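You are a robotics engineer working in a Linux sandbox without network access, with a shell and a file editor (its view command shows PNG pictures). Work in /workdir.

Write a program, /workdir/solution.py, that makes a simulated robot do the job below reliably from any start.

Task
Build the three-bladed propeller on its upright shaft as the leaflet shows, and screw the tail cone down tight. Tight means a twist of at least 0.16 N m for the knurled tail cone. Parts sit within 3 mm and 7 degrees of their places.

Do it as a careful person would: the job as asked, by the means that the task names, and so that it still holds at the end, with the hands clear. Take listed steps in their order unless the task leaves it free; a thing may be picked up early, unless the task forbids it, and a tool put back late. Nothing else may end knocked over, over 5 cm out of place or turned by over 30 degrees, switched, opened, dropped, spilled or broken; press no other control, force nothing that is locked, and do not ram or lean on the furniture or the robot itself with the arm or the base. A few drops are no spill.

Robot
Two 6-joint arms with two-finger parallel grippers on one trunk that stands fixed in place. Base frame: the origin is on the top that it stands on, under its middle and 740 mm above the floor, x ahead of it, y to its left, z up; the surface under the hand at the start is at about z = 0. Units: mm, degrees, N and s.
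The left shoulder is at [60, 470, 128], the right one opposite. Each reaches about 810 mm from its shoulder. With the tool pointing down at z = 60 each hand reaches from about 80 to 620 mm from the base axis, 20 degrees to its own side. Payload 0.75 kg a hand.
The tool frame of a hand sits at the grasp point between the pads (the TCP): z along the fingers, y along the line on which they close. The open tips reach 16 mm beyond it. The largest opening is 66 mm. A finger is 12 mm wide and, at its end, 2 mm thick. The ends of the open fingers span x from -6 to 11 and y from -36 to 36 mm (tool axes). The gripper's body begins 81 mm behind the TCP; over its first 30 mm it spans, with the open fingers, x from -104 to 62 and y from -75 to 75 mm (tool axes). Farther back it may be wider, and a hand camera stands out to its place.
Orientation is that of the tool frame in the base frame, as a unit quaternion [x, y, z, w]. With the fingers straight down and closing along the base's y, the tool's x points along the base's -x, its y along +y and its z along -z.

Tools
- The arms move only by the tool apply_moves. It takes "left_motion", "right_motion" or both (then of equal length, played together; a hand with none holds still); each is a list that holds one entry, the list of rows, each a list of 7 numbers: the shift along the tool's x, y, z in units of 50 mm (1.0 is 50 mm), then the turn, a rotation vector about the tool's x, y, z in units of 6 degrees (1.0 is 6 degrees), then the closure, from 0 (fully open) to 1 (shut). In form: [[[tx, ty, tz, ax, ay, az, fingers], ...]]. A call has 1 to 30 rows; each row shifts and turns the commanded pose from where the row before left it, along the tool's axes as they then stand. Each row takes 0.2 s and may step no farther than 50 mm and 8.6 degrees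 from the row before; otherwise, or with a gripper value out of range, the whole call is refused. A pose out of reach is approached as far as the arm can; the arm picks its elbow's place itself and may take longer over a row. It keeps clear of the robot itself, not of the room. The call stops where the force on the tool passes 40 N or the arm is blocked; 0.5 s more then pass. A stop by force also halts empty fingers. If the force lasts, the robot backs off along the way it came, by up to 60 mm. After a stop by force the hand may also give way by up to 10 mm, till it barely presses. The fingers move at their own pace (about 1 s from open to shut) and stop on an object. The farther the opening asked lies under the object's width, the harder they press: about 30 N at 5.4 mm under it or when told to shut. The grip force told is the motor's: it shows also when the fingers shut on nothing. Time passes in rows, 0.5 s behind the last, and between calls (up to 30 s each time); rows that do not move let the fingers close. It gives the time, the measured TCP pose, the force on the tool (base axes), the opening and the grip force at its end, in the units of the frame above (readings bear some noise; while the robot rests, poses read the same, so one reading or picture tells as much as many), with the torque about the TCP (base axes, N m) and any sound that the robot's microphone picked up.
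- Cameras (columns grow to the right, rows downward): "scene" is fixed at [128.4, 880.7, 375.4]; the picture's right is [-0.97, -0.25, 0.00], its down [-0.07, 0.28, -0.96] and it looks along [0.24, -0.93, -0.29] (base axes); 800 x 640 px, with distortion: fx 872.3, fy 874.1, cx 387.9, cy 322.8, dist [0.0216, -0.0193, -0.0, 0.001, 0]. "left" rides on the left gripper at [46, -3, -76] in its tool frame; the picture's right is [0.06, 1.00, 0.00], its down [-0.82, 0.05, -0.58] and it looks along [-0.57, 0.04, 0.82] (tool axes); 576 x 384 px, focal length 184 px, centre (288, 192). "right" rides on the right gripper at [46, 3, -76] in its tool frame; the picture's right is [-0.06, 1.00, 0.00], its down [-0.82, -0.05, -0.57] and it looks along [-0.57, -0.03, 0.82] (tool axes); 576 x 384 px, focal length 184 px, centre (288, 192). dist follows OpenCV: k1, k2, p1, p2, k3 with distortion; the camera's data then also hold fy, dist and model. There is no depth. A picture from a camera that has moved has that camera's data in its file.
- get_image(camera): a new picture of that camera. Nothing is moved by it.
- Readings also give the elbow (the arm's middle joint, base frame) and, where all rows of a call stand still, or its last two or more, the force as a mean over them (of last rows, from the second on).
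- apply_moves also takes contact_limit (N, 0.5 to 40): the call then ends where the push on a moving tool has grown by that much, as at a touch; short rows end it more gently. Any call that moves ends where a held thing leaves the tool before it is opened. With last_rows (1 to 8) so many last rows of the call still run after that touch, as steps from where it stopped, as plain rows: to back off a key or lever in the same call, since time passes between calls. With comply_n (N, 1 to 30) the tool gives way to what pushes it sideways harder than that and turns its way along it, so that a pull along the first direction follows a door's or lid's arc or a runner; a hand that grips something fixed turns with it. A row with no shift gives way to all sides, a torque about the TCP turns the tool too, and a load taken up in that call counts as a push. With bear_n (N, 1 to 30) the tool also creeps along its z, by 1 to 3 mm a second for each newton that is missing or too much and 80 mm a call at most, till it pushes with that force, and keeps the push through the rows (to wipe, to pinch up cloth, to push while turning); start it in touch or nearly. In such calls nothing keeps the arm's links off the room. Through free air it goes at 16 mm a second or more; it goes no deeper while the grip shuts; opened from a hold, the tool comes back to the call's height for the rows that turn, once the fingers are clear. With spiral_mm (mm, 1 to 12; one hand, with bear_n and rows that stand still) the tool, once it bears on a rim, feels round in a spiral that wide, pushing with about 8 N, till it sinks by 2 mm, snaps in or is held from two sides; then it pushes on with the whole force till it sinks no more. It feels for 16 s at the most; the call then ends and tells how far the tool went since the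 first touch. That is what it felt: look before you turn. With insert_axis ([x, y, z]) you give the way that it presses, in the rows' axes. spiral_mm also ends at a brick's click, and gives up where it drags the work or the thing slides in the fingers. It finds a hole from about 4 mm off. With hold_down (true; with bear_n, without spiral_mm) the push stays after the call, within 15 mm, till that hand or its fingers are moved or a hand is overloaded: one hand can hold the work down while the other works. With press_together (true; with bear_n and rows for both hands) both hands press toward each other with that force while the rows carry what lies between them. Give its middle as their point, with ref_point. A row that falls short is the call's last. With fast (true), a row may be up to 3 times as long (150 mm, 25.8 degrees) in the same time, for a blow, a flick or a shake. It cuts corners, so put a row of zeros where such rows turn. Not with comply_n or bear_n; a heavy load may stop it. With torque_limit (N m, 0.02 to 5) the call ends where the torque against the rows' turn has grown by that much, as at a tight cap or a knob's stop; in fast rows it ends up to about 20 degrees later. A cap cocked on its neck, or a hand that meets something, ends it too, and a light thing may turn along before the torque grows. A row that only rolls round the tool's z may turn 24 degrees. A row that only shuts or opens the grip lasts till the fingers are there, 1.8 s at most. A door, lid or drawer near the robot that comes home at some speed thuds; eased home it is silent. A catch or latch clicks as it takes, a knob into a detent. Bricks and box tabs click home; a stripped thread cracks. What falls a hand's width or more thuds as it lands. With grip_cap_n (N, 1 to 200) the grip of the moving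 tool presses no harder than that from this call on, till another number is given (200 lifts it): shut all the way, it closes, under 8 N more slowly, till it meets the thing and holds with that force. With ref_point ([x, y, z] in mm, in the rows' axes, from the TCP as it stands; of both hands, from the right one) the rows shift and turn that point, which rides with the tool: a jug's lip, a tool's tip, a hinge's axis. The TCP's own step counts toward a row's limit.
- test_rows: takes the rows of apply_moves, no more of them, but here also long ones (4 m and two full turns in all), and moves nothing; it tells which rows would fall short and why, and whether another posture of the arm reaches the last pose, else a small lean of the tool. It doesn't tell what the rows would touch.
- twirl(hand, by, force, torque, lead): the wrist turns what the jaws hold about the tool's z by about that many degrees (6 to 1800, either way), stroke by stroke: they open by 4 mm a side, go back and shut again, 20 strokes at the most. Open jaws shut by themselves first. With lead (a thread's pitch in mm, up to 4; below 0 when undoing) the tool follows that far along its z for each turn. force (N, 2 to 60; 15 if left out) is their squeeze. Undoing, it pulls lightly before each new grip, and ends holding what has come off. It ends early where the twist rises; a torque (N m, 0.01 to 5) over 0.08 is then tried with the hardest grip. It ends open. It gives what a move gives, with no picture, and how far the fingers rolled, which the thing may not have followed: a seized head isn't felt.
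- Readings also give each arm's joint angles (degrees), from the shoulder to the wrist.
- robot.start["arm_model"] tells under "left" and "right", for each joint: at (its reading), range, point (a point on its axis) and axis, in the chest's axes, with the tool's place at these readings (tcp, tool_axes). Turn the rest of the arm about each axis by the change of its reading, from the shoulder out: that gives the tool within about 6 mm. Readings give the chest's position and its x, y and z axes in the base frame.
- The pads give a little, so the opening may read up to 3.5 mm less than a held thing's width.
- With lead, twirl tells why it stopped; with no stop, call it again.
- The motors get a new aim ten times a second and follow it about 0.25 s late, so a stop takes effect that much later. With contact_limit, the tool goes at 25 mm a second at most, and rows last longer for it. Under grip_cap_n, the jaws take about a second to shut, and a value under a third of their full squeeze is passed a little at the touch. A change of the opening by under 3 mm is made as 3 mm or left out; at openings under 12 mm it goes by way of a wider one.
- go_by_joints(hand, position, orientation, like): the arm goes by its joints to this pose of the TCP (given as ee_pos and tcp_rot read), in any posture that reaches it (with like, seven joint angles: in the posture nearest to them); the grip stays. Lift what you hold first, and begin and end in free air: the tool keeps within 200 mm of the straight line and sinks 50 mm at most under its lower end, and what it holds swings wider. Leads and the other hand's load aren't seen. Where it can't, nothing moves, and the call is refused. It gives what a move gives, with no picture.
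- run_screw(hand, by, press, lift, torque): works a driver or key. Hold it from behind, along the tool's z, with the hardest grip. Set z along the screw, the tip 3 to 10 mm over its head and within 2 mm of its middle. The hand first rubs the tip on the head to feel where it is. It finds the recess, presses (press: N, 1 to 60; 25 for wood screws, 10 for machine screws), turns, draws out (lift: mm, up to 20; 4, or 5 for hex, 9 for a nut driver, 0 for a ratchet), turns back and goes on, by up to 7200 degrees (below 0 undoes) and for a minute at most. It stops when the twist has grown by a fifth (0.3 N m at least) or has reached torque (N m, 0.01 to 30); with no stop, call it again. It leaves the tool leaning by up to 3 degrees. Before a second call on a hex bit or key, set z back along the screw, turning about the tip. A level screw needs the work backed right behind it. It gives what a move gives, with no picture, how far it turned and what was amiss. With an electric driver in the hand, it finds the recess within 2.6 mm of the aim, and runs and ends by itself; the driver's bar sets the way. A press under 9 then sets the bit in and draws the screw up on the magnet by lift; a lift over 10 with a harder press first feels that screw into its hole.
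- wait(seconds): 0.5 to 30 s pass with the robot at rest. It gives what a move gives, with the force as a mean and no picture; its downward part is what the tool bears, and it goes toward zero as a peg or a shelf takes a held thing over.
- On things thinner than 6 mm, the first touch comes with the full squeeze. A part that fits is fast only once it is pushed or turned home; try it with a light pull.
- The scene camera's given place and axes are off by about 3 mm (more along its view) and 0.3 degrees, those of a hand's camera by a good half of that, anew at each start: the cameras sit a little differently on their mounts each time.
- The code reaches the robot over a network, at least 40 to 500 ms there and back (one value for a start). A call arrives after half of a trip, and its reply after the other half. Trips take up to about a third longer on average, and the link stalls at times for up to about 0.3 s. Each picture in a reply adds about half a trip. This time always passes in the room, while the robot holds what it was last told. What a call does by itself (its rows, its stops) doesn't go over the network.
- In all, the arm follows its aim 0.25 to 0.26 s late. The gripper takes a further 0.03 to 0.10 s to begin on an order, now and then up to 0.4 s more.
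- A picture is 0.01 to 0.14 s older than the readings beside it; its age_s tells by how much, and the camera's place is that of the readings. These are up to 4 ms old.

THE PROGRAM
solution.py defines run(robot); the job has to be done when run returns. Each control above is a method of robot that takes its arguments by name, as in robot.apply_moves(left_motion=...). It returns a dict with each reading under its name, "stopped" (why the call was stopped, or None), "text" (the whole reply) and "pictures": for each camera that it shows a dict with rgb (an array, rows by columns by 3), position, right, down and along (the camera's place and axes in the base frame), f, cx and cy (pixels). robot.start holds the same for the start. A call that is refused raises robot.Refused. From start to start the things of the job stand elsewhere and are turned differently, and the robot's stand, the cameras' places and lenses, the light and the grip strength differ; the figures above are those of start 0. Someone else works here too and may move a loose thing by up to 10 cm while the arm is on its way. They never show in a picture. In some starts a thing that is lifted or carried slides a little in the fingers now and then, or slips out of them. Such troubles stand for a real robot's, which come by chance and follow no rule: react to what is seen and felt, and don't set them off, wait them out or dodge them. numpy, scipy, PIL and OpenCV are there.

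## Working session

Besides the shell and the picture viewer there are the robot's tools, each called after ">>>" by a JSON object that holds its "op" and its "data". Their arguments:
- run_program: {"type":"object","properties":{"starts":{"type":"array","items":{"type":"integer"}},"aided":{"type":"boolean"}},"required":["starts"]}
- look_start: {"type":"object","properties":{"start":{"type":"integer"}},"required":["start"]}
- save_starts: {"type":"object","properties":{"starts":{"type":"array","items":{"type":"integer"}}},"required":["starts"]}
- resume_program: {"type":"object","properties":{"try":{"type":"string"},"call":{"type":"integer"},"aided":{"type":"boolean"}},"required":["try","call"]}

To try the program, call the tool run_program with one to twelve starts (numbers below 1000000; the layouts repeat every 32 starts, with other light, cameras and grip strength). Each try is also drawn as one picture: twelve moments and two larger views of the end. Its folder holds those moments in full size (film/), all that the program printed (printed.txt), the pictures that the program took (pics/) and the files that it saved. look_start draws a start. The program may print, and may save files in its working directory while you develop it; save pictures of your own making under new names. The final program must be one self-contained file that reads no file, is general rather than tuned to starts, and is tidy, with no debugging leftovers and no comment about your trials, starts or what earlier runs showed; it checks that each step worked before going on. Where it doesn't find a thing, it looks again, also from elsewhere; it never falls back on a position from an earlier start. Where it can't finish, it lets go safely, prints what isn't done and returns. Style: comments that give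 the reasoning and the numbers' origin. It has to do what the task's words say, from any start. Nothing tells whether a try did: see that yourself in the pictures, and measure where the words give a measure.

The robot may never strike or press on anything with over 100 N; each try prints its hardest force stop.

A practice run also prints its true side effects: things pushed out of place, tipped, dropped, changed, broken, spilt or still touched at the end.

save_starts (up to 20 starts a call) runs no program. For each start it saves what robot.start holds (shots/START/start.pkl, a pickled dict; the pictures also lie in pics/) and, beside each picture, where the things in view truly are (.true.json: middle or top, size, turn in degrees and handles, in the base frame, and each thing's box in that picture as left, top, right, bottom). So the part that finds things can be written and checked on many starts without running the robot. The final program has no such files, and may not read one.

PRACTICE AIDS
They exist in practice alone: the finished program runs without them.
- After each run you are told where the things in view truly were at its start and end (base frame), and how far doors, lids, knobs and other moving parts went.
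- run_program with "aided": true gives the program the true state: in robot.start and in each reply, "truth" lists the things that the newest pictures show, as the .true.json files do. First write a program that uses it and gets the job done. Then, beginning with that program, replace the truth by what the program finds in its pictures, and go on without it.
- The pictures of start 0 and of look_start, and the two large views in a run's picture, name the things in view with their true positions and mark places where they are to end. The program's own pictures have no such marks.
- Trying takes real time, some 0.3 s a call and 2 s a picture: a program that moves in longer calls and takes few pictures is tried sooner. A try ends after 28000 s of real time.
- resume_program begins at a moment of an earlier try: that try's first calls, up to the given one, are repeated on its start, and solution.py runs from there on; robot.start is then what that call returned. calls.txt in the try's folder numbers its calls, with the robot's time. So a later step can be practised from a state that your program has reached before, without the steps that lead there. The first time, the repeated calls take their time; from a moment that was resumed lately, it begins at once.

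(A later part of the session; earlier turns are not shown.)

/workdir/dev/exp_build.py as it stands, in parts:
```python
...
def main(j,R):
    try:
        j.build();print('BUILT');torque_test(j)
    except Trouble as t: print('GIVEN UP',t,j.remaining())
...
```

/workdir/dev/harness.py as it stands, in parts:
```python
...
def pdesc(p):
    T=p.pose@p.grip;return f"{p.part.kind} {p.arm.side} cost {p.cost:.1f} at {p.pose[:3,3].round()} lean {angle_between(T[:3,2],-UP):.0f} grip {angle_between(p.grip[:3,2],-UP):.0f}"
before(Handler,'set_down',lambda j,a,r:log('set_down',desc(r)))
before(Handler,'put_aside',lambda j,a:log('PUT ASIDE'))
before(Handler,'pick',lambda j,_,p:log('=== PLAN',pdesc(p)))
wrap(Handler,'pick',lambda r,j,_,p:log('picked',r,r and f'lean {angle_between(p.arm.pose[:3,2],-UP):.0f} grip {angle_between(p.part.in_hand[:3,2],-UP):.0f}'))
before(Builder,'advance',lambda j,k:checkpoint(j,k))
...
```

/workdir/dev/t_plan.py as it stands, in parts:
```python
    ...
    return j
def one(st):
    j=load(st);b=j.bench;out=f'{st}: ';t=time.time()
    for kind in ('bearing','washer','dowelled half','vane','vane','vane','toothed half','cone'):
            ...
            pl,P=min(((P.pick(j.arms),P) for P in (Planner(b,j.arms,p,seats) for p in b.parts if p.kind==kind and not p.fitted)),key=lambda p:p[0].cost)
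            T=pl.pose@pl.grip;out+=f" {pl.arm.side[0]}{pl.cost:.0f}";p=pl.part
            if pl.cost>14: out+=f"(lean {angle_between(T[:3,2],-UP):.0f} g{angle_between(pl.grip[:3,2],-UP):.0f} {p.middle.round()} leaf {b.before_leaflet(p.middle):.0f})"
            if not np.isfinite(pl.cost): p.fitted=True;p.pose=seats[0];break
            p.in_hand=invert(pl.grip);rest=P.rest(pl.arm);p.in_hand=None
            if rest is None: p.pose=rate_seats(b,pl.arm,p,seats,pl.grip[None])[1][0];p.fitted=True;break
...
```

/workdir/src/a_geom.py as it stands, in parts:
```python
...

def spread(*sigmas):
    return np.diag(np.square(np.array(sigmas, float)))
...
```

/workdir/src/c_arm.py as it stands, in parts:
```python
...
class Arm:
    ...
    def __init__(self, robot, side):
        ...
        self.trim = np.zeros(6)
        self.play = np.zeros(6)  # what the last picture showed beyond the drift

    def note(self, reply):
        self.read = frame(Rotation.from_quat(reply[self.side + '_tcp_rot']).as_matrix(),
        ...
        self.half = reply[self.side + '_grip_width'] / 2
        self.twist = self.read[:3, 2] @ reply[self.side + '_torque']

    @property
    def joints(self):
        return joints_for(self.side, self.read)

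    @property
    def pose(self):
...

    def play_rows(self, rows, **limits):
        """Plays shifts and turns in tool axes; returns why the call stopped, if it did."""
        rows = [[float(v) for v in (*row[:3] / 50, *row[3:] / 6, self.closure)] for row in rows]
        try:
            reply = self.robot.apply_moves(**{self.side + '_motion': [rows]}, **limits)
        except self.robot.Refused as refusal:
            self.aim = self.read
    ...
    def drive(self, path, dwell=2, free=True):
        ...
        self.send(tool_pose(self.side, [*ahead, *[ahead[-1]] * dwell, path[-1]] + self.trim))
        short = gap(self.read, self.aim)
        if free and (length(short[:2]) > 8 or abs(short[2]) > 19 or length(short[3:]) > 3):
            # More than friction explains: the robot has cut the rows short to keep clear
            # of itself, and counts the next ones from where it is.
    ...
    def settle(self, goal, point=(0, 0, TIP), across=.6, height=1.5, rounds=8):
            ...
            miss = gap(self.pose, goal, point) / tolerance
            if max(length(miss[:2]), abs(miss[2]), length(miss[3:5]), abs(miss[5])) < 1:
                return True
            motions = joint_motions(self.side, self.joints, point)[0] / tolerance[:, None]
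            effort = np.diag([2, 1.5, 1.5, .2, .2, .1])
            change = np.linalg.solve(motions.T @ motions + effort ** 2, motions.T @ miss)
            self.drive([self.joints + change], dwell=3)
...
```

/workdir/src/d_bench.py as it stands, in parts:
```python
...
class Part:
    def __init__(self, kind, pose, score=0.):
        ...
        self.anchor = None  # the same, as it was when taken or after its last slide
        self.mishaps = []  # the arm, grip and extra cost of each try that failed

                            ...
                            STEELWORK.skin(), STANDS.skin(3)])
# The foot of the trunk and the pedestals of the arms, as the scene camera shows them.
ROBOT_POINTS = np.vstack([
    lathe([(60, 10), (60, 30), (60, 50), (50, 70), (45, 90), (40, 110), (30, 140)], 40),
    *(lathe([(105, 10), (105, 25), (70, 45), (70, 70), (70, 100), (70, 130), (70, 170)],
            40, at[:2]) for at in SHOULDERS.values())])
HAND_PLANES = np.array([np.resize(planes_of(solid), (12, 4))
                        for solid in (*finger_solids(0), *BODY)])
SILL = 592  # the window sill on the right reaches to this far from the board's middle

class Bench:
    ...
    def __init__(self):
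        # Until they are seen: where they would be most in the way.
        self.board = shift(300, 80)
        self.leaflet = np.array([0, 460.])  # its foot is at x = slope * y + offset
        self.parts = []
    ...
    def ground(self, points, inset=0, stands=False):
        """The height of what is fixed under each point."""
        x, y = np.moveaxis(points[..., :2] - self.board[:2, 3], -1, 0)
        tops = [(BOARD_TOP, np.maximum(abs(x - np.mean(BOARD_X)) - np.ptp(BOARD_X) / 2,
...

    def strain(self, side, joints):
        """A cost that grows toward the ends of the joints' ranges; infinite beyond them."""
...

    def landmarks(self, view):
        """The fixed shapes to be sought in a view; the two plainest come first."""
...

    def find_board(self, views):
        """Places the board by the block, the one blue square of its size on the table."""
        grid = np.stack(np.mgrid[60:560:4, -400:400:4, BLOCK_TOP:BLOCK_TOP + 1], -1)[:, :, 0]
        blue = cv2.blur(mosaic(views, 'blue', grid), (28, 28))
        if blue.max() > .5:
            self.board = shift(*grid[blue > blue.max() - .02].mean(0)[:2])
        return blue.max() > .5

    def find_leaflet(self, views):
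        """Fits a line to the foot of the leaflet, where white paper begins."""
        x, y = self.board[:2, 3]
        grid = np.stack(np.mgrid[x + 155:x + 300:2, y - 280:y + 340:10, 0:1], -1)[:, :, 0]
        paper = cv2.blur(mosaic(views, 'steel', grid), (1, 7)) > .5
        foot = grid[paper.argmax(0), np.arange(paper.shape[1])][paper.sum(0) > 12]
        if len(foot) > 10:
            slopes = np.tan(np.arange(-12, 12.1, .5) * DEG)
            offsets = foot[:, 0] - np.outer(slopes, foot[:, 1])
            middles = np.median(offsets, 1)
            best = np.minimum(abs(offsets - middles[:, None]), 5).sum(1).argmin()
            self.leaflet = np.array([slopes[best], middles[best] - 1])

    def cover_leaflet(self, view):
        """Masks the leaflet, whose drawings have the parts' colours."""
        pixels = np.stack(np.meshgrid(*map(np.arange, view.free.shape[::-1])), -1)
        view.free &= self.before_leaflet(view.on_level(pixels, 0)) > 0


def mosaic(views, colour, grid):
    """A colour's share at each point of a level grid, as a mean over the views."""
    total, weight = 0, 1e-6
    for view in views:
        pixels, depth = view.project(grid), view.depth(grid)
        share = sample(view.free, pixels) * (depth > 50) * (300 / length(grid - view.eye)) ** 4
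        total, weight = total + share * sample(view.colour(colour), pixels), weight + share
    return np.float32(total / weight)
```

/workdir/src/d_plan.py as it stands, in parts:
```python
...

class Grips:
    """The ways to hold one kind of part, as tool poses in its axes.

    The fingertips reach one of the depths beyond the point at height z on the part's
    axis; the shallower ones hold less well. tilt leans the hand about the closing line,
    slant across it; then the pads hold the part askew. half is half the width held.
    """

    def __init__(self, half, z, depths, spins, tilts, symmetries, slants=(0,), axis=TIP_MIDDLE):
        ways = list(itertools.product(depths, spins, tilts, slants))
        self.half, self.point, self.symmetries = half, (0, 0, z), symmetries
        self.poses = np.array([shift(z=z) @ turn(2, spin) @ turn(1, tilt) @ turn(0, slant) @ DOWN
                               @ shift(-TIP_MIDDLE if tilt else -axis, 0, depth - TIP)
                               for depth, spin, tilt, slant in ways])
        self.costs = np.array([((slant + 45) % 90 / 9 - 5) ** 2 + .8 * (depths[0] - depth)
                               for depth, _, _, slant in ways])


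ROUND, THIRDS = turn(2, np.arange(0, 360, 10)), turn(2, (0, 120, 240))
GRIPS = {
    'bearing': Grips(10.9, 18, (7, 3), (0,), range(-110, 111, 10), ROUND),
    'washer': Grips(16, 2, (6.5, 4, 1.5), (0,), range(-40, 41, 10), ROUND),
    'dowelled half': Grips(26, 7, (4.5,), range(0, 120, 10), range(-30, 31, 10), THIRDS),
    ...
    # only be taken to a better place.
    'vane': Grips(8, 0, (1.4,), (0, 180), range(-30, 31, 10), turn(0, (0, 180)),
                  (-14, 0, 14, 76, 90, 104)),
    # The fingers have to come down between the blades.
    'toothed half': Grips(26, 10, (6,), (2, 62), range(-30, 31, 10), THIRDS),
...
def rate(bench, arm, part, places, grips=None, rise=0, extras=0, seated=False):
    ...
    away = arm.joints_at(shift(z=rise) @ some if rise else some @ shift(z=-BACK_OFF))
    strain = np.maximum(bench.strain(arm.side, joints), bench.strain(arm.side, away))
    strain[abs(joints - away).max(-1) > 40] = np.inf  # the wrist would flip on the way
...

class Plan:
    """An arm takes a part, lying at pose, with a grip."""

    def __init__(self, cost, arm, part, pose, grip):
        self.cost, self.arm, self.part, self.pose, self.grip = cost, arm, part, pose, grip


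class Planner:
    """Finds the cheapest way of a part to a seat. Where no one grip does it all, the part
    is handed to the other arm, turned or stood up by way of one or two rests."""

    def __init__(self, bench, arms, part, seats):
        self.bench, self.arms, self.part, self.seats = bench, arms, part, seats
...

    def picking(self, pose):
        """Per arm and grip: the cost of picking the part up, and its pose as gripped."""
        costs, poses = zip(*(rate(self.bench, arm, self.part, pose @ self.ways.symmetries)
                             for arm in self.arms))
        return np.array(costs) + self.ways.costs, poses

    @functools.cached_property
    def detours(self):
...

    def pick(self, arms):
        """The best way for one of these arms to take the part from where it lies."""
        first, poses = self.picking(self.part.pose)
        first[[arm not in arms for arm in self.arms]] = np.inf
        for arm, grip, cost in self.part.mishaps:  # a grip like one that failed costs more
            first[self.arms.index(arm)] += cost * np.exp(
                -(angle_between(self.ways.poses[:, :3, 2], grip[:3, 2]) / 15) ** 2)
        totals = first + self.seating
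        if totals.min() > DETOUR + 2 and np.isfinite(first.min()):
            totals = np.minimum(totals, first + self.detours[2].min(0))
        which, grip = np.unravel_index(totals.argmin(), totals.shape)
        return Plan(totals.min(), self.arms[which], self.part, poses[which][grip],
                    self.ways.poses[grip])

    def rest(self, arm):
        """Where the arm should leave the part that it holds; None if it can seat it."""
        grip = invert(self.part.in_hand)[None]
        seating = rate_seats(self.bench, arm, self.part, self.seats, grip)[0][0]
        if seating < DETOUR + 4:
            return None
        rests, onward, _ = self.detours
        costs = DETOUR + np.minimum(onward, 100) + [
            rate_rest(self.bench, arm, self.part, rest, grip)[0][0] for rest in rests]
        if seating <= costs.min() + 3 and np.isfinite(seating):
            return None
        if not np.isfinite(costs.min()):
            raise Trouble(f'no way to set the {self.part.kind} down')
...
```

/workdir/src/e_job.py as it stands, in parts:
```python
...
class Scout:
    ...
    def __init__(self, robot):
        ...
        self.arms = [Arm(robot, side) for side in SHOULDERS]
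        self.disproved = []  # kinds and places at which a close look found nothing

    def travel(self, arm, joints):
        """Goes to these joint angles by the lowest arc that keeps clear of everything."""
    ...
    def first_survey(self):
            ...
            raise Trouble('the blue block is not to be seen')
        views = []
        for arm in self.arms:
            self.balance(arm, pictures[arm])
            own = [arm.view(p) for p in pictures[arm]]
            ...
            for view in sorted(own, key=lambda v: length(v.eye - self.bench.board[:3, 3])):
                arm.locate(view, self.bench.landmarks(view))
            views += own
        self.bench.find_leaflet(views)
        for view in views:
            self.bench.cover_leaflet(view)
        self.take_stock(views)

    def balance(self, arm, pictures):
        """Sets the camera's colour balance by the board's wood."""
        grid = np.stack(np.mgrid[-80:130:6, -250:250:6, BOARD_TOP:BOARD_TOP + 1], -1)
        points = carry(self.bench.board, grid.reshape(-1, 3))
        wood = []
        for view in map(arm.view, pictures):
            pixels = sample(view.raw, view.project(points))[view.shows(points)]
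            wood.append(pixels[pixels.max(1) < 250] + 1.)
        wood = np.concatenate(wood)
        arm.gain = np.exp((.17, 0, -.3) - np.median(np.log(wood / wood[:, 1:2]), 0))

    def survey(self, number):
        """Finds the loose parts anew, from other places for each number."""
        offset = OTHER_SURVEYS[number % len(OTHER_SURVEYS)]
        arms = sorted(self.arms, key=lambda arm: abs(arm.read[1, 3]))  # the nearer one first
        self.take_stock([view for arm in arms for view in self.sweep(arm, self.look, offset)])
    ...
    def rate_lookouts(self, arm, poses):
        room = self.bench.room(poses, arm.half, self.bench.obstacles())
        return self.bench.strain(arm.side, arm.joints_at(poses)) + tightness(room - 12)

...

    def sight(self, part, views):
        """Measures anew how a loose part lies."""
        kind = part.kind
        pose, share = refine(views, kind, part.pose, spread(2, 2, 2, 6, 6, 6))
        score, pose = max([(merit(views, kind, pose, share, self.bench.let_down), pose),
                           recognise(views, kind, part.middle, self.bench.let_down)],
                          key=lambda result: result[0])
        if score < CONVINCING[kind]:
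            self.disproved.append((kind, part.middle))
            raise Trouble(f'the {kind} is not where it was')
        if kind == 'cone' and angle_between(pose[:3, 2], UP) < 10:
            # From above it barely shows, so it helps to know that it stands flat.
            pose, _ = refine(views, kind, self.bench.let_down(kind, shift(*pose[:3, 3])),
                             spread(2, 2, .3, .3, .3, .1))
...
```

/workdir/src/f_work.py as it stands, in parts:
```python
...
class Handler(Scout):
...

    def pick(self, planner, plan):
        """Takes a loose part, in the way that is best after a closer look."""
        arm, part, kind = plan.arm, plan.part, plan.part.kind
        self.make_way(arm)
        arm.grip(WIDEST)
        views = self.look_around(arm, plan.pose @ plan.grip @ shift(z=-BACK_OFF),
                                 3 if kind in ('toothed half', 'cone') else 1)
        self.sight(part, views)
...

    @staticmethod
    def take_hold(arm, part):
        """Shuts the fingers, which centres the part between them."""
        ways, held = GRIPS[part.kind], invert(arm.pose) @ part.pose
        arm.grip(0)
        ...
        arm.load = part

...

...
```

```bash
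cd /workdir && mkdir -p bak/c5a && cp src/*.py bak/c5a/ && cp dev/exp_build.py dev/exp.py && python3 - <<'E'
import sys;sys.path.insert(0,'dev')
from ed import *
A='src/c_arm.py'
sub(A,"""        self.play = np.zeros(6)  # what the last picture showed beyond the drift
""","""        self.play = np.zeros(6)  # what the last picture showed beyond the drift
        self.barred = np.zeros((0, 6))  # postures that the robot has refused
""")
sub(A,"""        self.twist = self.read[:3, 2] @ reply[self.side + '_torque']
""","""        self.force = length(reply[self.side + '_wrist_force'])
        self.twist = -self.read[:3, 2] @ reply[self.side + '_torque']  # against tightening
""")
sub(A,'''    def play_rows(self, rows, **limits):
        """Plays shifts and turns in tool axes; returns why the call stopped, if it did."""
        rows = [[float(v) for v in (*row[:3] / 50, *row[3:] / 6, self.closure)] for row in rows]
        try:
            reply = self.robot.apply_moves(**{self.side + '_motion': [rows]}, **limits)
''','''    def motion(self, rows):
        """Shifts and turns in tool axes, in the form and units that the robot takes."""
        return {self.side + '_motion': [
            [[float(v) for v in (*row[:3] / 50, *row[3:] / 6, self.closure)] for row in rows]]}

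    def allowed(self, pose):
        """Asks whether the robot, which keeps clear of itself, would go 5 mm beyond this
        pose. If not, the posture is barred from then on."""
        joints = self.joints_at(pose @ shift(z=5))
        aims = [self.aim, *tool_pose(self.side, np.linspace(self.joints, joints, 13)[1:])]
        rows = [gap(np.eye(4), invert(a) @ b) for a, b in zip(aims, aims[1:])]
        try:
            if 'short' not in self.robot.test_rows(**self.motion(rows))['text']:
                return True
        except self.robot.Refused:  # too long a way to be tested
            return True
        self.barred = np.vstack([self.barred, self.joints_at(pose)])
        return False

    def play_rows(self, rows, **limits):
        """Plays the rows; returns why the call stopped, if it did."""
        try:
            reply = self.robot.apply_moves(**self.motion(rows), **limits)
''')
sub(A,'''        short = gap(self.read, self.aim)
        if free and (length''','''        short = gap(self.read, self.aim)
        free = free and self.force < 14  # about the most that friction shows
        if free and (length''')
sub(A,'''            if max(length(miss[:2]), abs(miss[2]), length(miss[3:5]), abs(miss[5])) < 1:
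                return True
''','''            if max(length(miss[:2]), abs(miss[2]), length(miss[3:5]), abs(miss[5])) < 1:
                return True
            if self.force > 22:  # something is in the way
                break
''')

B='src/d_bench.py'
sub(B,'''# The foot of the trunk and the pedestals of the arms, as the scene camera shows them.
''','''# The trunk and the pedestals of the arms, as far out as test_rows keeps a hand from them.
''')
sub(B,'''    *(lathe([(105, 10), (105, 25), (70, 45), (70, 70), (70, 100), (70, 130), (70, 170)],
            40, at[:2]) for at in SHOULDERS.values())])''','''    *(lathe([(118, 10), (118, 35), (112, 60), (100, 85), (82, 105), (70, 130), (70, 170)],
            48, at[:2]) for at in SHOULDERS.values())])''')
sub(B,"SILL = 592  # the window sill on the right reaches to this far from the board's middle","SILL = 592  # from the board's middle, as it is first found, to the window sill on the right")
sub(B,'''        self.board = shift(300, 80)
''','''        self.board, self.sill = shift(300, 80), 80 - SILL
''')
sub(B,"x, y = np.moveaxis(points[..., :2] - self.board[:2, 3], -1, 0)","x, y, _ = np.moveaxis(carry(invert(self.board), points), -1, 0)")
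between(B,"    def strain(self, side, joints):","    def landmarks",'''    def strain(self, arm, joints):
        """A cost that grows toward the ends of the joints' ranges; infinite beyond them."""
        waist, shoulder, elbow, twist, pitch, roll = np.moveaxis(joints, -1, 0)
        base = SHOULDERS[arm.side]
        # A nearly straight elbow loses its hold on the reach, a straight wrist on the roll.
        cost = (ramp(elbow, 45, 24) ** 2 * 6 + ramp(elbow, 140, 165) ** 2 * 6
                + ramp(pitch, 108, 122) ** 2 * 4 + ramp(pitch, 35, 15) ** 2 * 4
                + ramp(abs(roll), 150, 169) ** 2 * 4 + (twist / 70) ** 2)
        valid = ((24 < elbow) & (elbow < 165) & (15 < pitch) & (pitch < 122)
                 & (abs(roll) < 169) & (abs(twist) < 110) & (shoulder < 65))
        valid &= (length((joints[..., None, :] - arm.barred) / (10, 10, 6, 20, 15, 40)) > 1).all(-1)
        # The robot refuses to bring the forearm within some 100 mm of its trunk.
        reach = length((links(arm.side, joints)[3, ..., :3, 3] - base)[..., :2])
        way = np.stack([np.cos(waist * DEG), np.sin(waist * DEG)], -1)
        nearest = np.clip(-way @ base[:2], 0, reach)
        valid &= length(base[:2] + way * nearest[..., None]) > 110
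        if arm.side == 'right':  # leaning back swings the upper arm's top toward the sill
            lean = UPPER_ARM[2] * np.sin(shoulder * DEG) - 25
            valid &= base[1] + lean * np.sin(waist * DEG) - 40 * np.cos(waist * DEG) > self.sill
        return np.where(valid, cost, np.inf)

''')
between(B,"    def find_board(self, views):","    def find_leaflet",'''    def find_board(self, views):
        """Places the board by the block, the one blue square of its size on the table."""
        grid = np.stack(np.mgrid[60:560:4, -400:400:4, BLOCK_TOP:BLOCK_TOP + 1], -1)[:, :, 0]
        blue = cv2.blur(mosaic(views, 'blue', grid), (28, 28))
        found = blue.max() > .35  # the propeller hides up to half of it
        if found:
            self.board = shift(*grid[blue > blue.max() - .02].mean(0)[:2])
        return found

    def follow_board(self, views):
        """Finds the board's place and heading anew, and shifts what is on it along."""
        before = self.board
        riders = [part for part in self.parts if self.ground(part.middle) > 0]
        if not self.find_board(views):
            raise Trouble('the blue block is not to be seen')
        rough = self.board

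        def fitted(heading):
            self.board = rough @ turn(2, heading)
            step, share, _ = fit([t for view in views for t in self.landmarks(view)[:2]],
                                 rough[:3, 3], spread(10, 10, .01, .01, .01, 5),
                                 (9, 6, 4, 2.5, 1.5, 1))
            return share, nudge(self.board, step)

        self.board = best_of(map(fitted, range(-30, 31, 10)))[1]
        for part in riders:
            part.pose = self.board @ invert(before) @ part.pose

    def stray_area(self, view):
        """The area (square mm) that tells that the board has been moved: blue beside the
        block, and the green table where the board should be."""
        grid = np.stack(np.mgrid[-200:201:4, -268:269:4, :1], -1).reshape(-1, 3)
        beside = 1 - cv2.dilate(view.silhouette(BLOCK.solids, self.board), np.ones((13, 13)))
        area = 0
        for colour, z in (('blue', BLOCK_TOP), ('green', BOARD_TOP)):
            points = carry(self.board, grid + (0, 0, z))
            rays = view.eye - points
            plain = view.shows(points) & (length(rays) < np.minimum(350, 2.4 * rays[:, 2]))
            if colour == 'green':
                plain &= self.ground(points, 10) > 0
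            area += 16 * (sample(view.colour(colour) * beside, view.project(points))[plain] > .8).sum()
        return area

''')
sub('src/a_geom.py','''def spread(*sigmas):''','''def best_of(results):
    """Of tuples that begin with a score, the one with the highest."""
    return max(results, key=lambda result: result[0])


def spread(*sigmas):''')

P='src/d_plan.py'
between(P,"class Grips:","ROUND, THIRDS",'''class Grips:
    """The ways to hold one kind of part, as tool poses in its axes.

    The fingertips reach one of the depths beyond the point at height z on the part's
    axis; the shallower ones hold less well. The hand spins about that axis, tilts about
    the closing line and may come from another side. half is half the width held. A part
    that the pads straighten as they shut can be approached askew by one of the slants.
    """

    def __init__(self, half, z, depths, spins, tilts, symmetries, sides=(0,), slants=(0,),
                 axis=TIP_MIDDLE):
        ways = list(itertools.product(depths, spins, tilts, sides))
        self.half, self.point, self.symmetries = half, (0, 0, z), symmetries
        self.poses = np.array([shift(z=z) @ turn(0, side) @ turn(2, spin) @ turn(1, tilt) @ DOWN
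                               @ shift(-TIP_MIDDLE if tilt else -axis, 0, depth - TIP)
                               for depth, spin, tilt, side in ways])
        self.costs = np.array([.8 * (depths[0] - depth) for depth, *_ in ways])
        self.approaches = np.concatenate([symmetries @ turn(0, slant) for slant in slants])
        self.approach_costs = np.repeat((np.array(slants) / 11) ** 2, len(symmetries))


''')
sub(P,"""    'vane': Grips(8, 0, (1.4,), (0, 180), range(-30, 31, 10), turn(0, (0, 180)),
                  (-14, 0, 14, 76, 90, 104)),
""","""    'vane': Grips(8, 0, (1.4, -2.2), (0, 180), range(-30, 31, 10), turn(0, (0, 180)),
                  sides=(0, 90), slants=(0, -12, 12, -24, 24)),
""")
sub(P,"bench.strain(arm.side, joints), bench.strain(arm.side, away)","bench.strain(arm, joints), bench.strain(arm, away)")
between(P,"class Plan:","class Planner",'''class Plan:
    """An arm takes a part with a grip, which is the tool's pose in the part's axes."""

    def __init__(self, cost, arm, part, grip):
        self.cost, self.arm, self.part, self.grip = cost, arm, part, grip

    @property
    def goal(self):
        return self.part.pose @ self.grip


''')
between(P,"    def picking(self, pose):","    @functools",'''    def picking(self, pose):
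        """Per arm and grip: the cost of picking the part up, and the tool's pose for it."""
        costs, places = zip(*(rate(self.bench, arm, self.part, pose @ self.ways.approaches,
                                   extras=self.ways.approach_costs) for arm in self.arms))
        return np.array(costs) + self.ways.costs, np.array(places) @ self.ways.poses

''')
between(P,"    def pick(self, arms):","    def rest(self, arm):",'''    def pick(self, arms):
        """The best way for one of these arms to take the part from where it lies."""
        first, goals = self.picking(self.part.pose)
        first[[arm not in arms for arm in self.arms]] = np.inf
        for arm, goal in self.part.mishaps:  # a way like one that has failed costs more
            which = self.arms.index(arm)
            apart = length(goals[which, :, :3, 1:3] - goal[:3, 1:3]).sum(1)
            first[which] += 4 * np.exp(-(apart / .4) ** 2)
        totals = first + self.seating
        if totals.min() > DETOUR + 2 and np.isfinite(first.min()):
            totals = np.minimum(totals, first + self.detours[2].min(0))
        which, grip = np.unravel_index(totals.argmin(), totals.shape)
        return Plan(totals.min(), self.arms[which], self.part,
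                    invert(self.part.pose) @ goals[which, grip])

    def allowed_pick(self, arm):
        """The arm's best way that the robot allows, or None."""
        for _ in range(12):
            plan = self.pick([arm])
            if not np.isfinite(plan.cost):
                break
            if arm.allowed(plan.goal):
                return plan
        return None

''')
sub('src/d_bench.py',"self.mishaps = []  # the arm, grip and extra cost of each try that failed","self.mishaps = []  # the arm and its pose at each pick that failed")

J='src/e_job.py'
sub(J,'''        self.disproved = []  # kinds and places at which a close look found nothing
''','''        self.disproved = []  # kinds and places at which a close look found nothing
        self.stray_limit = 1000  # square mm; see Bench.stray_area
''')
sub(J,'''        self.make_way(arm)
        arm.grip(WIDEST)
        for x, y, pitch''','''        self.make_way(arm)
        if arm.load is None:
            arm.grip(WIDEST)
        for x, y, pitch''')
sub(J,'''        views = []
        for arm in self.arms:
            self.balance''','''        self.bench.sill = self.bench.board[1, 3] - SILL
        views = []
        for arm in self.arms:
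            self.balance''')
sub(J,'''        arm.locate(view, self.bench.landmarks(view))
        view.free = free
        self.bench.cover_leaflet(view)
        return view
''','''        self.bench.cover_leaflet(view)
        if self.bench.stray_area(view) > self.stray_limit:
            self.seek_board(arm)
            raise Trouble('the board is not where it was')
        arm.locate(view, self.bench.landmarks(view))
        view.free = free
        self.bench.cover_leaflet(view)
        return view

    def seek_board(self, arm):
        """Goes straight up, as the shaft may now be anywhere, and looks for the block."""
        before = self.bench.board
        if arm.pose[2, 3] < SURVEY_HEIGHT - 10:
            arm.line(shift(z=SURVEY_HEIGHT - arm.pose[2, 3]) @ arm.pose, 10)
        self.bench.follow_board([arm.view(p) for p in self.sweep(arm, Arm.picture, 0)])
        if length(gap(before, self.bench.board)) < 5:  # something else has those colours
            self.stray_limit *= 2
''')
sub(J,"self.bench.strain(arm.side, arm.joints_at(poses))","self.bench.strain(arm, arm.joints_at(poses))")
between(J,"    def sight(self, part, views):","        if score < CONVINCING[kind]:",'''    def sight(self, part, views):
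        """Measures anew how a loose part lies."""
        kind = part.kind

        def fitted(step):
            pose, share = refine(views, kind, shift(*step) @ part.pose, spread(2, 2, 2, 6, 6, 6))
            return merit(views, kind, pose, share, self.bench.let_down), pose

        # A cone that mirrors the table can escape the stencils.
        steps = (-8, 0, 8) if kind == 'cone' else (0,)
        score, pose = best_of([*map(fitted, box(steps, steps, (0,))),
                               recognise(views, kind, part.middle, self.bench.let_down)])
''')

W='src/f_work.py'
between(W,"    def pick(self, planner, plan):","    @staticmethod\n    def let_go",'''    def pick(self, planner, arm):
        """Takes a loose part, in the way that is best after a closer look. Returns False
        if this arm turns out to have no way."""
        part, kind = planner.part, planner.part.kind
        self.make_way(arm)
        plan = planner.allowed_pick(arm)
        if plan is not None:
            arm.grip(WIDEST)
            views = self.look_around(arm, plan.goal @ shift(z=-BACK_OFF),
                                     3 if kind in ('toothed half', 'cone') else 1)
            self.sight(part, views)
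            plan = planner.allowed_pick(arm)
        if plan is None:
            return False
        part.mishaps.append((arm, plan.goal))  # till the part is seen to come along
        self.close_in(plan, views)
        self.take_hold(arm, part)
        arm.line(shift(z=30) @ arm.pose, 6)
        self.gauge(arm)
        part.anchor = part.in_hand
        part.mishaps.clear()
        return True

    def close_in(self, plan, views):
        """Brings the open fingers round the part, watching it on the way."""
        arm, part, kind = plan.arm, plan.part, plan.part.kind
        spare = opening(self.bench, kind, plan.goal, self.bench.obstacles([part]))[1]
        arm.grip(GRIPS[kind].half + spare)
        self.go(arm, plan.goal @ shift(z=-24))

        def miss():
            return abs(carry(invert(plan.goal) @ arm.pose, (0, 0, TIP)) - (0, 0, TIP))

        for close in (False, True, True):
            views.insert(0, self.look(arm))
            part.pose, _ = refine(views, kind, part.pose, spread(1, 1, .5, 1, 1, 2),
                                  (2, 1.3, 1, .7))
            pose, share = refine(views[:1], kind, part.pose, spread(.5, .5, .5, 1, 1, 1),
                                 (1.5, 1, .7))
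            if merit(views[:1], kind, pose, share, self.bench.let_down) < CONVINCING[kind] - .1:
                raise Trouble(f'the {kind} has moved')
            if (miss() < (1.3, 2, 1.3)).all():
                break
            if not close and spare < SPARE:
                arm.settle(plan.goal @ shift(z=-14), across=1, height=3)
            if not close:
                arm.line(plan.goal @ shift(z=-1.5), 5)
            arm.settle(plan.goal, across=1, height=1, rounds=5)
        if (miss() > (4, spare + 1, 5.5)).any():
            raise Trouble(f'the fingers do not get round the {kind}')

    @staticmethod
    def take_hold(arm, part):
        """Shuts the fingers, which centres the part between them."""
        ways, held = GRIPS[part.kind], invert(arm.pose) @ part.pose
        arm.grip(0)
        if abs(arm.half - ways.half) > 2.5:
            raise Trouble(f'the fingers missed the {part.kind}')
        if part.kind == 'vane':  # the pads also square the root up
            face = held[:3, abs(held[1, :3]).argmax()]
            held = nudge(held, np.r_[0, 0, 0, np.cross(face, (0, np.sign(face[1]), 0)) / DEG])
        part.in_hand = part.anchor = shift(y=-carry(held, ways.point)[1]) @ held
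        arm.load = part

''')
between(W,"    def set_down(self, arm, rest):","    def release_at",'''    def set_down(self, arm, rest):
        """Lowers the held part till it touches, and leaves it there."""
        part = arm.load

        def goal():
            for _ in range(8):
                costs, places = rate_rest(self.bench, arm, part, rest, invert(part.in_hand)[None])
                pose = self.bench.let_down(part.kind, places[0]) @ invert(part.in_hand)
                if np.isfinite(costs[0]) and arm.allowed(pose):
                    return pose
            raise Trouble(f'no way to set the {part.kind} down')

        self.go(arm, shift(z=35) @ goal())
        self.gauge(arm)
        self.release_at(arm, goal())
        part.pose = shift(*gap(rest, part.pose)[:2]) @ rest

''')
between(W,"    def put_aside(self, arm):","    def withdraw",'''    def put_aside(self, arm):
        """Sets the held part down at a free spot, however askew it hangs in the fingers."""
        part = arm.load
        hands = np.array([turn(2, heading) @ turn(1, lean) @ DOWN
                          for heading in range(0, 360, 30) for lean in range(-60, 61, 20)])
        rests = np.array(resting_places(self.bench, part, hands @ part.in_hand))
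        goals = rests @ invert(part.in_hand)
        # The fingertips may reach lower than the part does, which then drops that far.
        drops = np.maximum(3 - self.bench.headroom(goals, WIDEST), 0)
        goals[:, 2, 3] += drops
        costs = (self.rate_lookouts(arm, shift(z=35) @ goals) + drops / 3
                 + self.bench.strain(arm, arm.joints_at(goals))
                 + angle_between(rests[:, :3, 2], UP) / 15)
        self.go(arm, shift(z=35) @ goals[costs.argmin()])
        self.release_at(arm, goals[costs.argmin()])

''')

G='src/g_build.py'
sub(G,"        if not self.pick(planner, plan):","        if not self.pick(planner, plan.arm):")
sub(G,"self.heading = heading_of(pose)","self.heading = heading_of(invert(self.bench.board) @ pose)")
sub(G,"TWIST = .22  # N m: the 0.16 asked, and a third more for what rubs\n",
"""TWIST = .22  # N m: the 0.16 asked, and a third more for what rubs
SURELY_TIGHT = .25  # as read at rest, when the wrist's own friction shows by up to 0.09
""")
between(G,"    def screw(self, arm, part):","    def advance",'''    @staticmethod
    def snug(arm):
        """Turns the held cone on degree by degree; returns the twist that it took. With
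        a weak grip the pads slip, and hold best once in some 15 degrees."""
        twists = [0, 0]
        while len(twists) < 32 and twists[-2] < SURELY_TIGHT + .07:
            arm.send([arm.aim @ turn(2, 1)] * 3)
            twists = sorted([*twists, arm.twist])
        return twists[-2]  # the highest reading may be noise

    def screw(self, arm, part):
        """Turns the cone down, stroke by stroke, and then tight."""
        seat = self.seats('cone')[0]

        def around(height):
            """Upright round the knurled band, the fingertips 3 mm over its lower edge."""
            return (shift(*seat[:3, 3]) @ shift(z=height + 3 + TIP)
                    @ turn(2, heading_of(arm.pose @ DOWN)) @ DOWN)

        arm.settle(around(gap(seat, part.pose)[2]), across=1.5)
        stopped, binds, snugs, heights = False, 0, 0, [np.inf] * 2
        for stroke in range(24):  # nine would do
            arm.roll(-STROKE)
            height = self.find_cone(arm, part)
            heights.append(height)
            arm.settle(around(height), across=.9, height=1.2, rounds=4)
            self.take_hold(arm, part)
            # Heights read up to 2 mm too much. If the pads slip, no twist stops the stroke.
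            if height < 4 and (stopped or heights[-3] - height < .6):
                # Each further try asks a little less, for the grip may be too weak.
                part.home = self.snug(arm) > max(SURELY_TIGHT - .02 * snugs, .2)
                snugs += 1
            if not part.home:
                if height > entry('cone') - 6:  # a light push, till the thread has caught
                    arm.sink(min(.8 + .3 * stroke, 2))
                start = arm.joints[5]
                stopped = arm.roll(STROKE, 3 if stopped else 10, torque_limit=TWIST)
                turned = arm.joints[5] - start
                if stopped and turned < 15 and height > 4:  # the thread is crossed
                    binds += 1
                    arm.roll(-STROKE - 15, 5)
                height -= PITCH * turned / 360
            self.let_go(arm, 5)
            part.pose = shift(z=height) @ seat
            if part.home:
                return
            if binds > 3:
                break
        raise Trouble('the cone does not come tight')

''')
sub(G,'''            raise Trouble('the cone is not on the shaft')
''','''            raise Trouble('the cone is not on the shaft')
        self.follow_hub([view], (0, -6, 6))
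        if self.askew > 5:
            raise Trouble('the hub has turned')
''')
sub(G,'''    def about_shaft(self, angle):''','''    @property
    def askew(self):
        return abs(within_third(self.heading - HEADING))

    def about_shaft(self, angle):''')
sub(G,"part.home &= abs(within_third(self.heading - HEADING)) < 3.5","part.home &= self.askew < 3.5")
sub(G,'''        self.check_stack(self.look_at_stack(2), kind)
''','''        self.check_stack(self.look_at_stack(2), kind)
        for part in self.bench.stack:
            if part.kind == 'toothed half' and self.askew > 3.5:
                part.home = False  # it is taken once more, to turn the hub back
''')
sub('dev/harness.py',"before(Handler,'pick',lambda j,_,p:log('=== PLAN',pdesc(p)))","wrap(Planner,'allowed_pick',lambda p,*a:log('=== PLAN',p and pdesc(p)))\nwrap(Arm,'allowed',lambda r,arm,T:r or log('BARRED',arm.side,arm.barred[-1].round()))\nwrap(Bench,'stray_area',lambda r,b,v:r>150 and log('stray',r))\nwrap(Builder,'snug',lambda r,arm:log(f'snug {r:.3f} roll {arm.joints[5]:.1f}'))\nwrap(Bench,'follow_board',lambda r,b,v:log('BOARD',desc(b.board)))")
sub('dev/harness.py',"r and f'lean {angle_between(p.arm.pose[:3,2],-UP):.0f} grip {angle_between(p.part.in_hand[:3,2],-UP):.0f}'","r and f'lean {angle_between(p.pose[:3,2],-UP):.0f} grip {angle_between(_.part.in_hand[:3,2],-UP):.0f}'")
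sub('dev/harness.py',"""T=p.pose@p.grip;return f"{p.part.kind} {p.arm.side} cost {p.cost:.1f} at {p.pose[:3,3].round()}""","""T=p.goal;return f"{p.part.kind} {p.arm.side} cost {p.cost:.1f} at {p.part.pose[:3,3].round()}""")
sub('dev/t_plan.py',"T=pl.pose@pl.grip;","T=pl.goal;")
sub('dev/t_plan.py',"p.in_hand=invert(pl.grip);rest","""held=invert(pl.grip)
            if kind=='vane': face=held[:3,abs(held[1,:3]).argmax()];held=nudge(held,np.r_[0,0,0,np.cross(face,(0,np.sign(face[1]),0))/DEG])
            pl.grip=invert(held);p.in_hand=held;rest""")
sub('dev/t_plan.py',"    j=load(st);b=j.bench;out","    j=fix(load(st));b=j.bench;out")
sub('dev/t_plan.py',"def one(st):","""def fix(j):
    j.bench.__dict__.setdefault('sill',j.bench.board[1,3]-SILL)
    for a in j.arms: a.barred=np.zeros((0,6))
    return j
def one(st):""")
sub('dev/exp.py',"print('BUILT');torque_test(j)","print('BUILT')")
E
./build.sh dev; cd dev; export OMP_NUM_THREADS=1 OPENBLAS_NUM_THREADS=1
cat > t_stray.py <<'E'
from t_plan import *
import rec
def one(run):
    L=rec.load(run);cks=sorted(int(f.split('_')[-1][:-4]) for f in glob.glob(f'/workdir/runs/{run}/ck_*.pkl'));out=[];j=None;V=[]
    for n,(name,k,r) in enumerate(L):
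        if name=='apply_moves' and j:
            for a in j.arms: a.note(r)
        if name=='get_image' and j:
            arm=j.arms[k['camera']=='right'];v=arm.view(rec.unpack(r)['pictures'][arm.side])
            if run.endswith('28') and 475<=n<=485: V.append(arm.view(rec.unpack(r)['pictures'][arm.side]))
            for p in j.bench.parts:
                if p.in_hand is None: v.cover(p.shape.solids,p.pose,3)
            j.bench.cover_leaflet(v);out.append((n,int(j.bench.stray_area(v))))
            if n==485 and V:
                import copy;b=copy.deepcopy(j.bench);t=time.time();b.follow_board(V);print(desc(j.bench.board),desc(b.board),time.time()-t)
        if n in cks: j=fix(pickle.load(open(f'/workdir/runs/{run}/ck_{n}.pkl','rb')))
    return run,len(out),[o for o in out if o[1]>150 or run.endswith('28') and 428<o[0]<475][:40]
if __name__=='__main__':
    from multiprocessing import Pool
    with Pool(2) as p:
        for o in p.imap(one,[f'024_start{s}' for s in (28,2,12,25,26,27,30,31)]+[f'022_start{s}' for s in (7,4,29,1)]): print(*o,flush=True)
E
time python3 t_stray.py
```

```text
024_start28 220 [(113, 1616), (118, 688), (121, 1488), (242, 576), (432, 3616), (434, 12784), (436, 11360), (439, 7808), (442, 2704), (445, 5648), (448, 6368), (451, 5456), (454, 5584), (459, 4720), (463, 144), (469, 1712), (471, 736), (473, 32), (477, 2976), (479, 6368), (481, 1200), (483, 3408), (485, 3280), (488, 5728), (490, 7216), (492, 13616), (494, 10832), (496, 13840), (498, 9824), (512, 1008), (514, 3520), (516, 3072), (520, 352), (522, 2800), (524, 2672), (526, 1616), (528, 3104), (531, 5312), (533, 7376), (535, 14608)]
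024_start2 134 [(225, 176), (451, 1312)]
024_start12 183 [(120, 1232), (123, 800), (126, 416), (129, 480), (611, 464)]
024_start25 158 [(142, 1872)]
024_start26 154 []
024_start27 146 []
024_start30 166 []
024_start31 169 [(511, 1344)]
022_start7 126 []
022_start4 337 [(140, 544), (142, 624), (172, 3584), (174, 288), (176, 240), (252, 9296), (258, 160), (265, 2272), (268, 3888), (306, 3296), (318, 320), (394, 448), (405, 2528), (408, 1168), (415, 368), (421, 944), (434, 4848), (438, 400), (466, 688), (473, 5520), (480, 7056), (486, 720), (499, 3456), (503, 13712), (533, 576), (535, 608), (538, 304), (545, 368), (551, 1200), (564, 4160), (566, 4288), (596, 304), (629, 5328), (631, 9888), (690, 3328), (693, 8352), (700, 1120), (706, 560), (719, 3344), (721, 5744)]
022_start29 160 [(277, 864)]
022_start1 372 []
real	0m33.033s
user	0m53.000s
sys	0m3.997s
```

```bash
cd /workdir && wc -l src/*.py && ls dev && cat build.sh
```

```text
   281 src/a_geom.py
   342 src/b_vision.py
   361 src/c_arm.py
   205 src/d_bench.py
   231 src/d_plan.py
   269 src/e_job.py
   144 src/f_work.py
   402 src/g_build.py
  2235 total
A.pkl
L0.pkl
S_bearing.pkl
S_cone.pkl
S_dowelled.pkl
S_toothed.pkl
S_vane.pkl
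S_washer.pkl
T_bearing1.pkl
T_cone1.pkl
T_dowelled1.pkl
T_toothed1.pkl
T_vane-1.pkl
T_vane1.pkl
T_washer1.pkl
__pycache__
aims.py
calls.py
collect.py
dbg.py
ed.py
exp.py
exp_build.py
harness.py
jt.py
kin.py
o1.txt
o2.txt
parts.py
prog.py
rec.py
resume.txt
sheet.py
shp.py
t1.py
t10.py
t11.py
t12.py
t13.py
t14.py
t15.py
t16.py
t2.py
t20.py
t21.py
t22.py
t23.py
t24.py
t25.py
t3.py
t4.py
t5.py
t6.py
t7.py
t8.py
t9.py
t_close.py
t_plan.py
t_reach.py
t_reach2.py
t_reach3.py
t_reach4.py
t_stock.py
t_stray.py
t_survey.py
t_why.py
vis.py
vs.py
#!/bin/bash
# build.sh dev|final
cd /workdir; cat src/*.py > dev/prog.py
if [ "$1" = final ]; then cp dev/prog.py solution.py; else cat > solution.py <<'F'
import sys
sys.path.insert(0,'/workdir/dev')
from harness import run
F
fi
```

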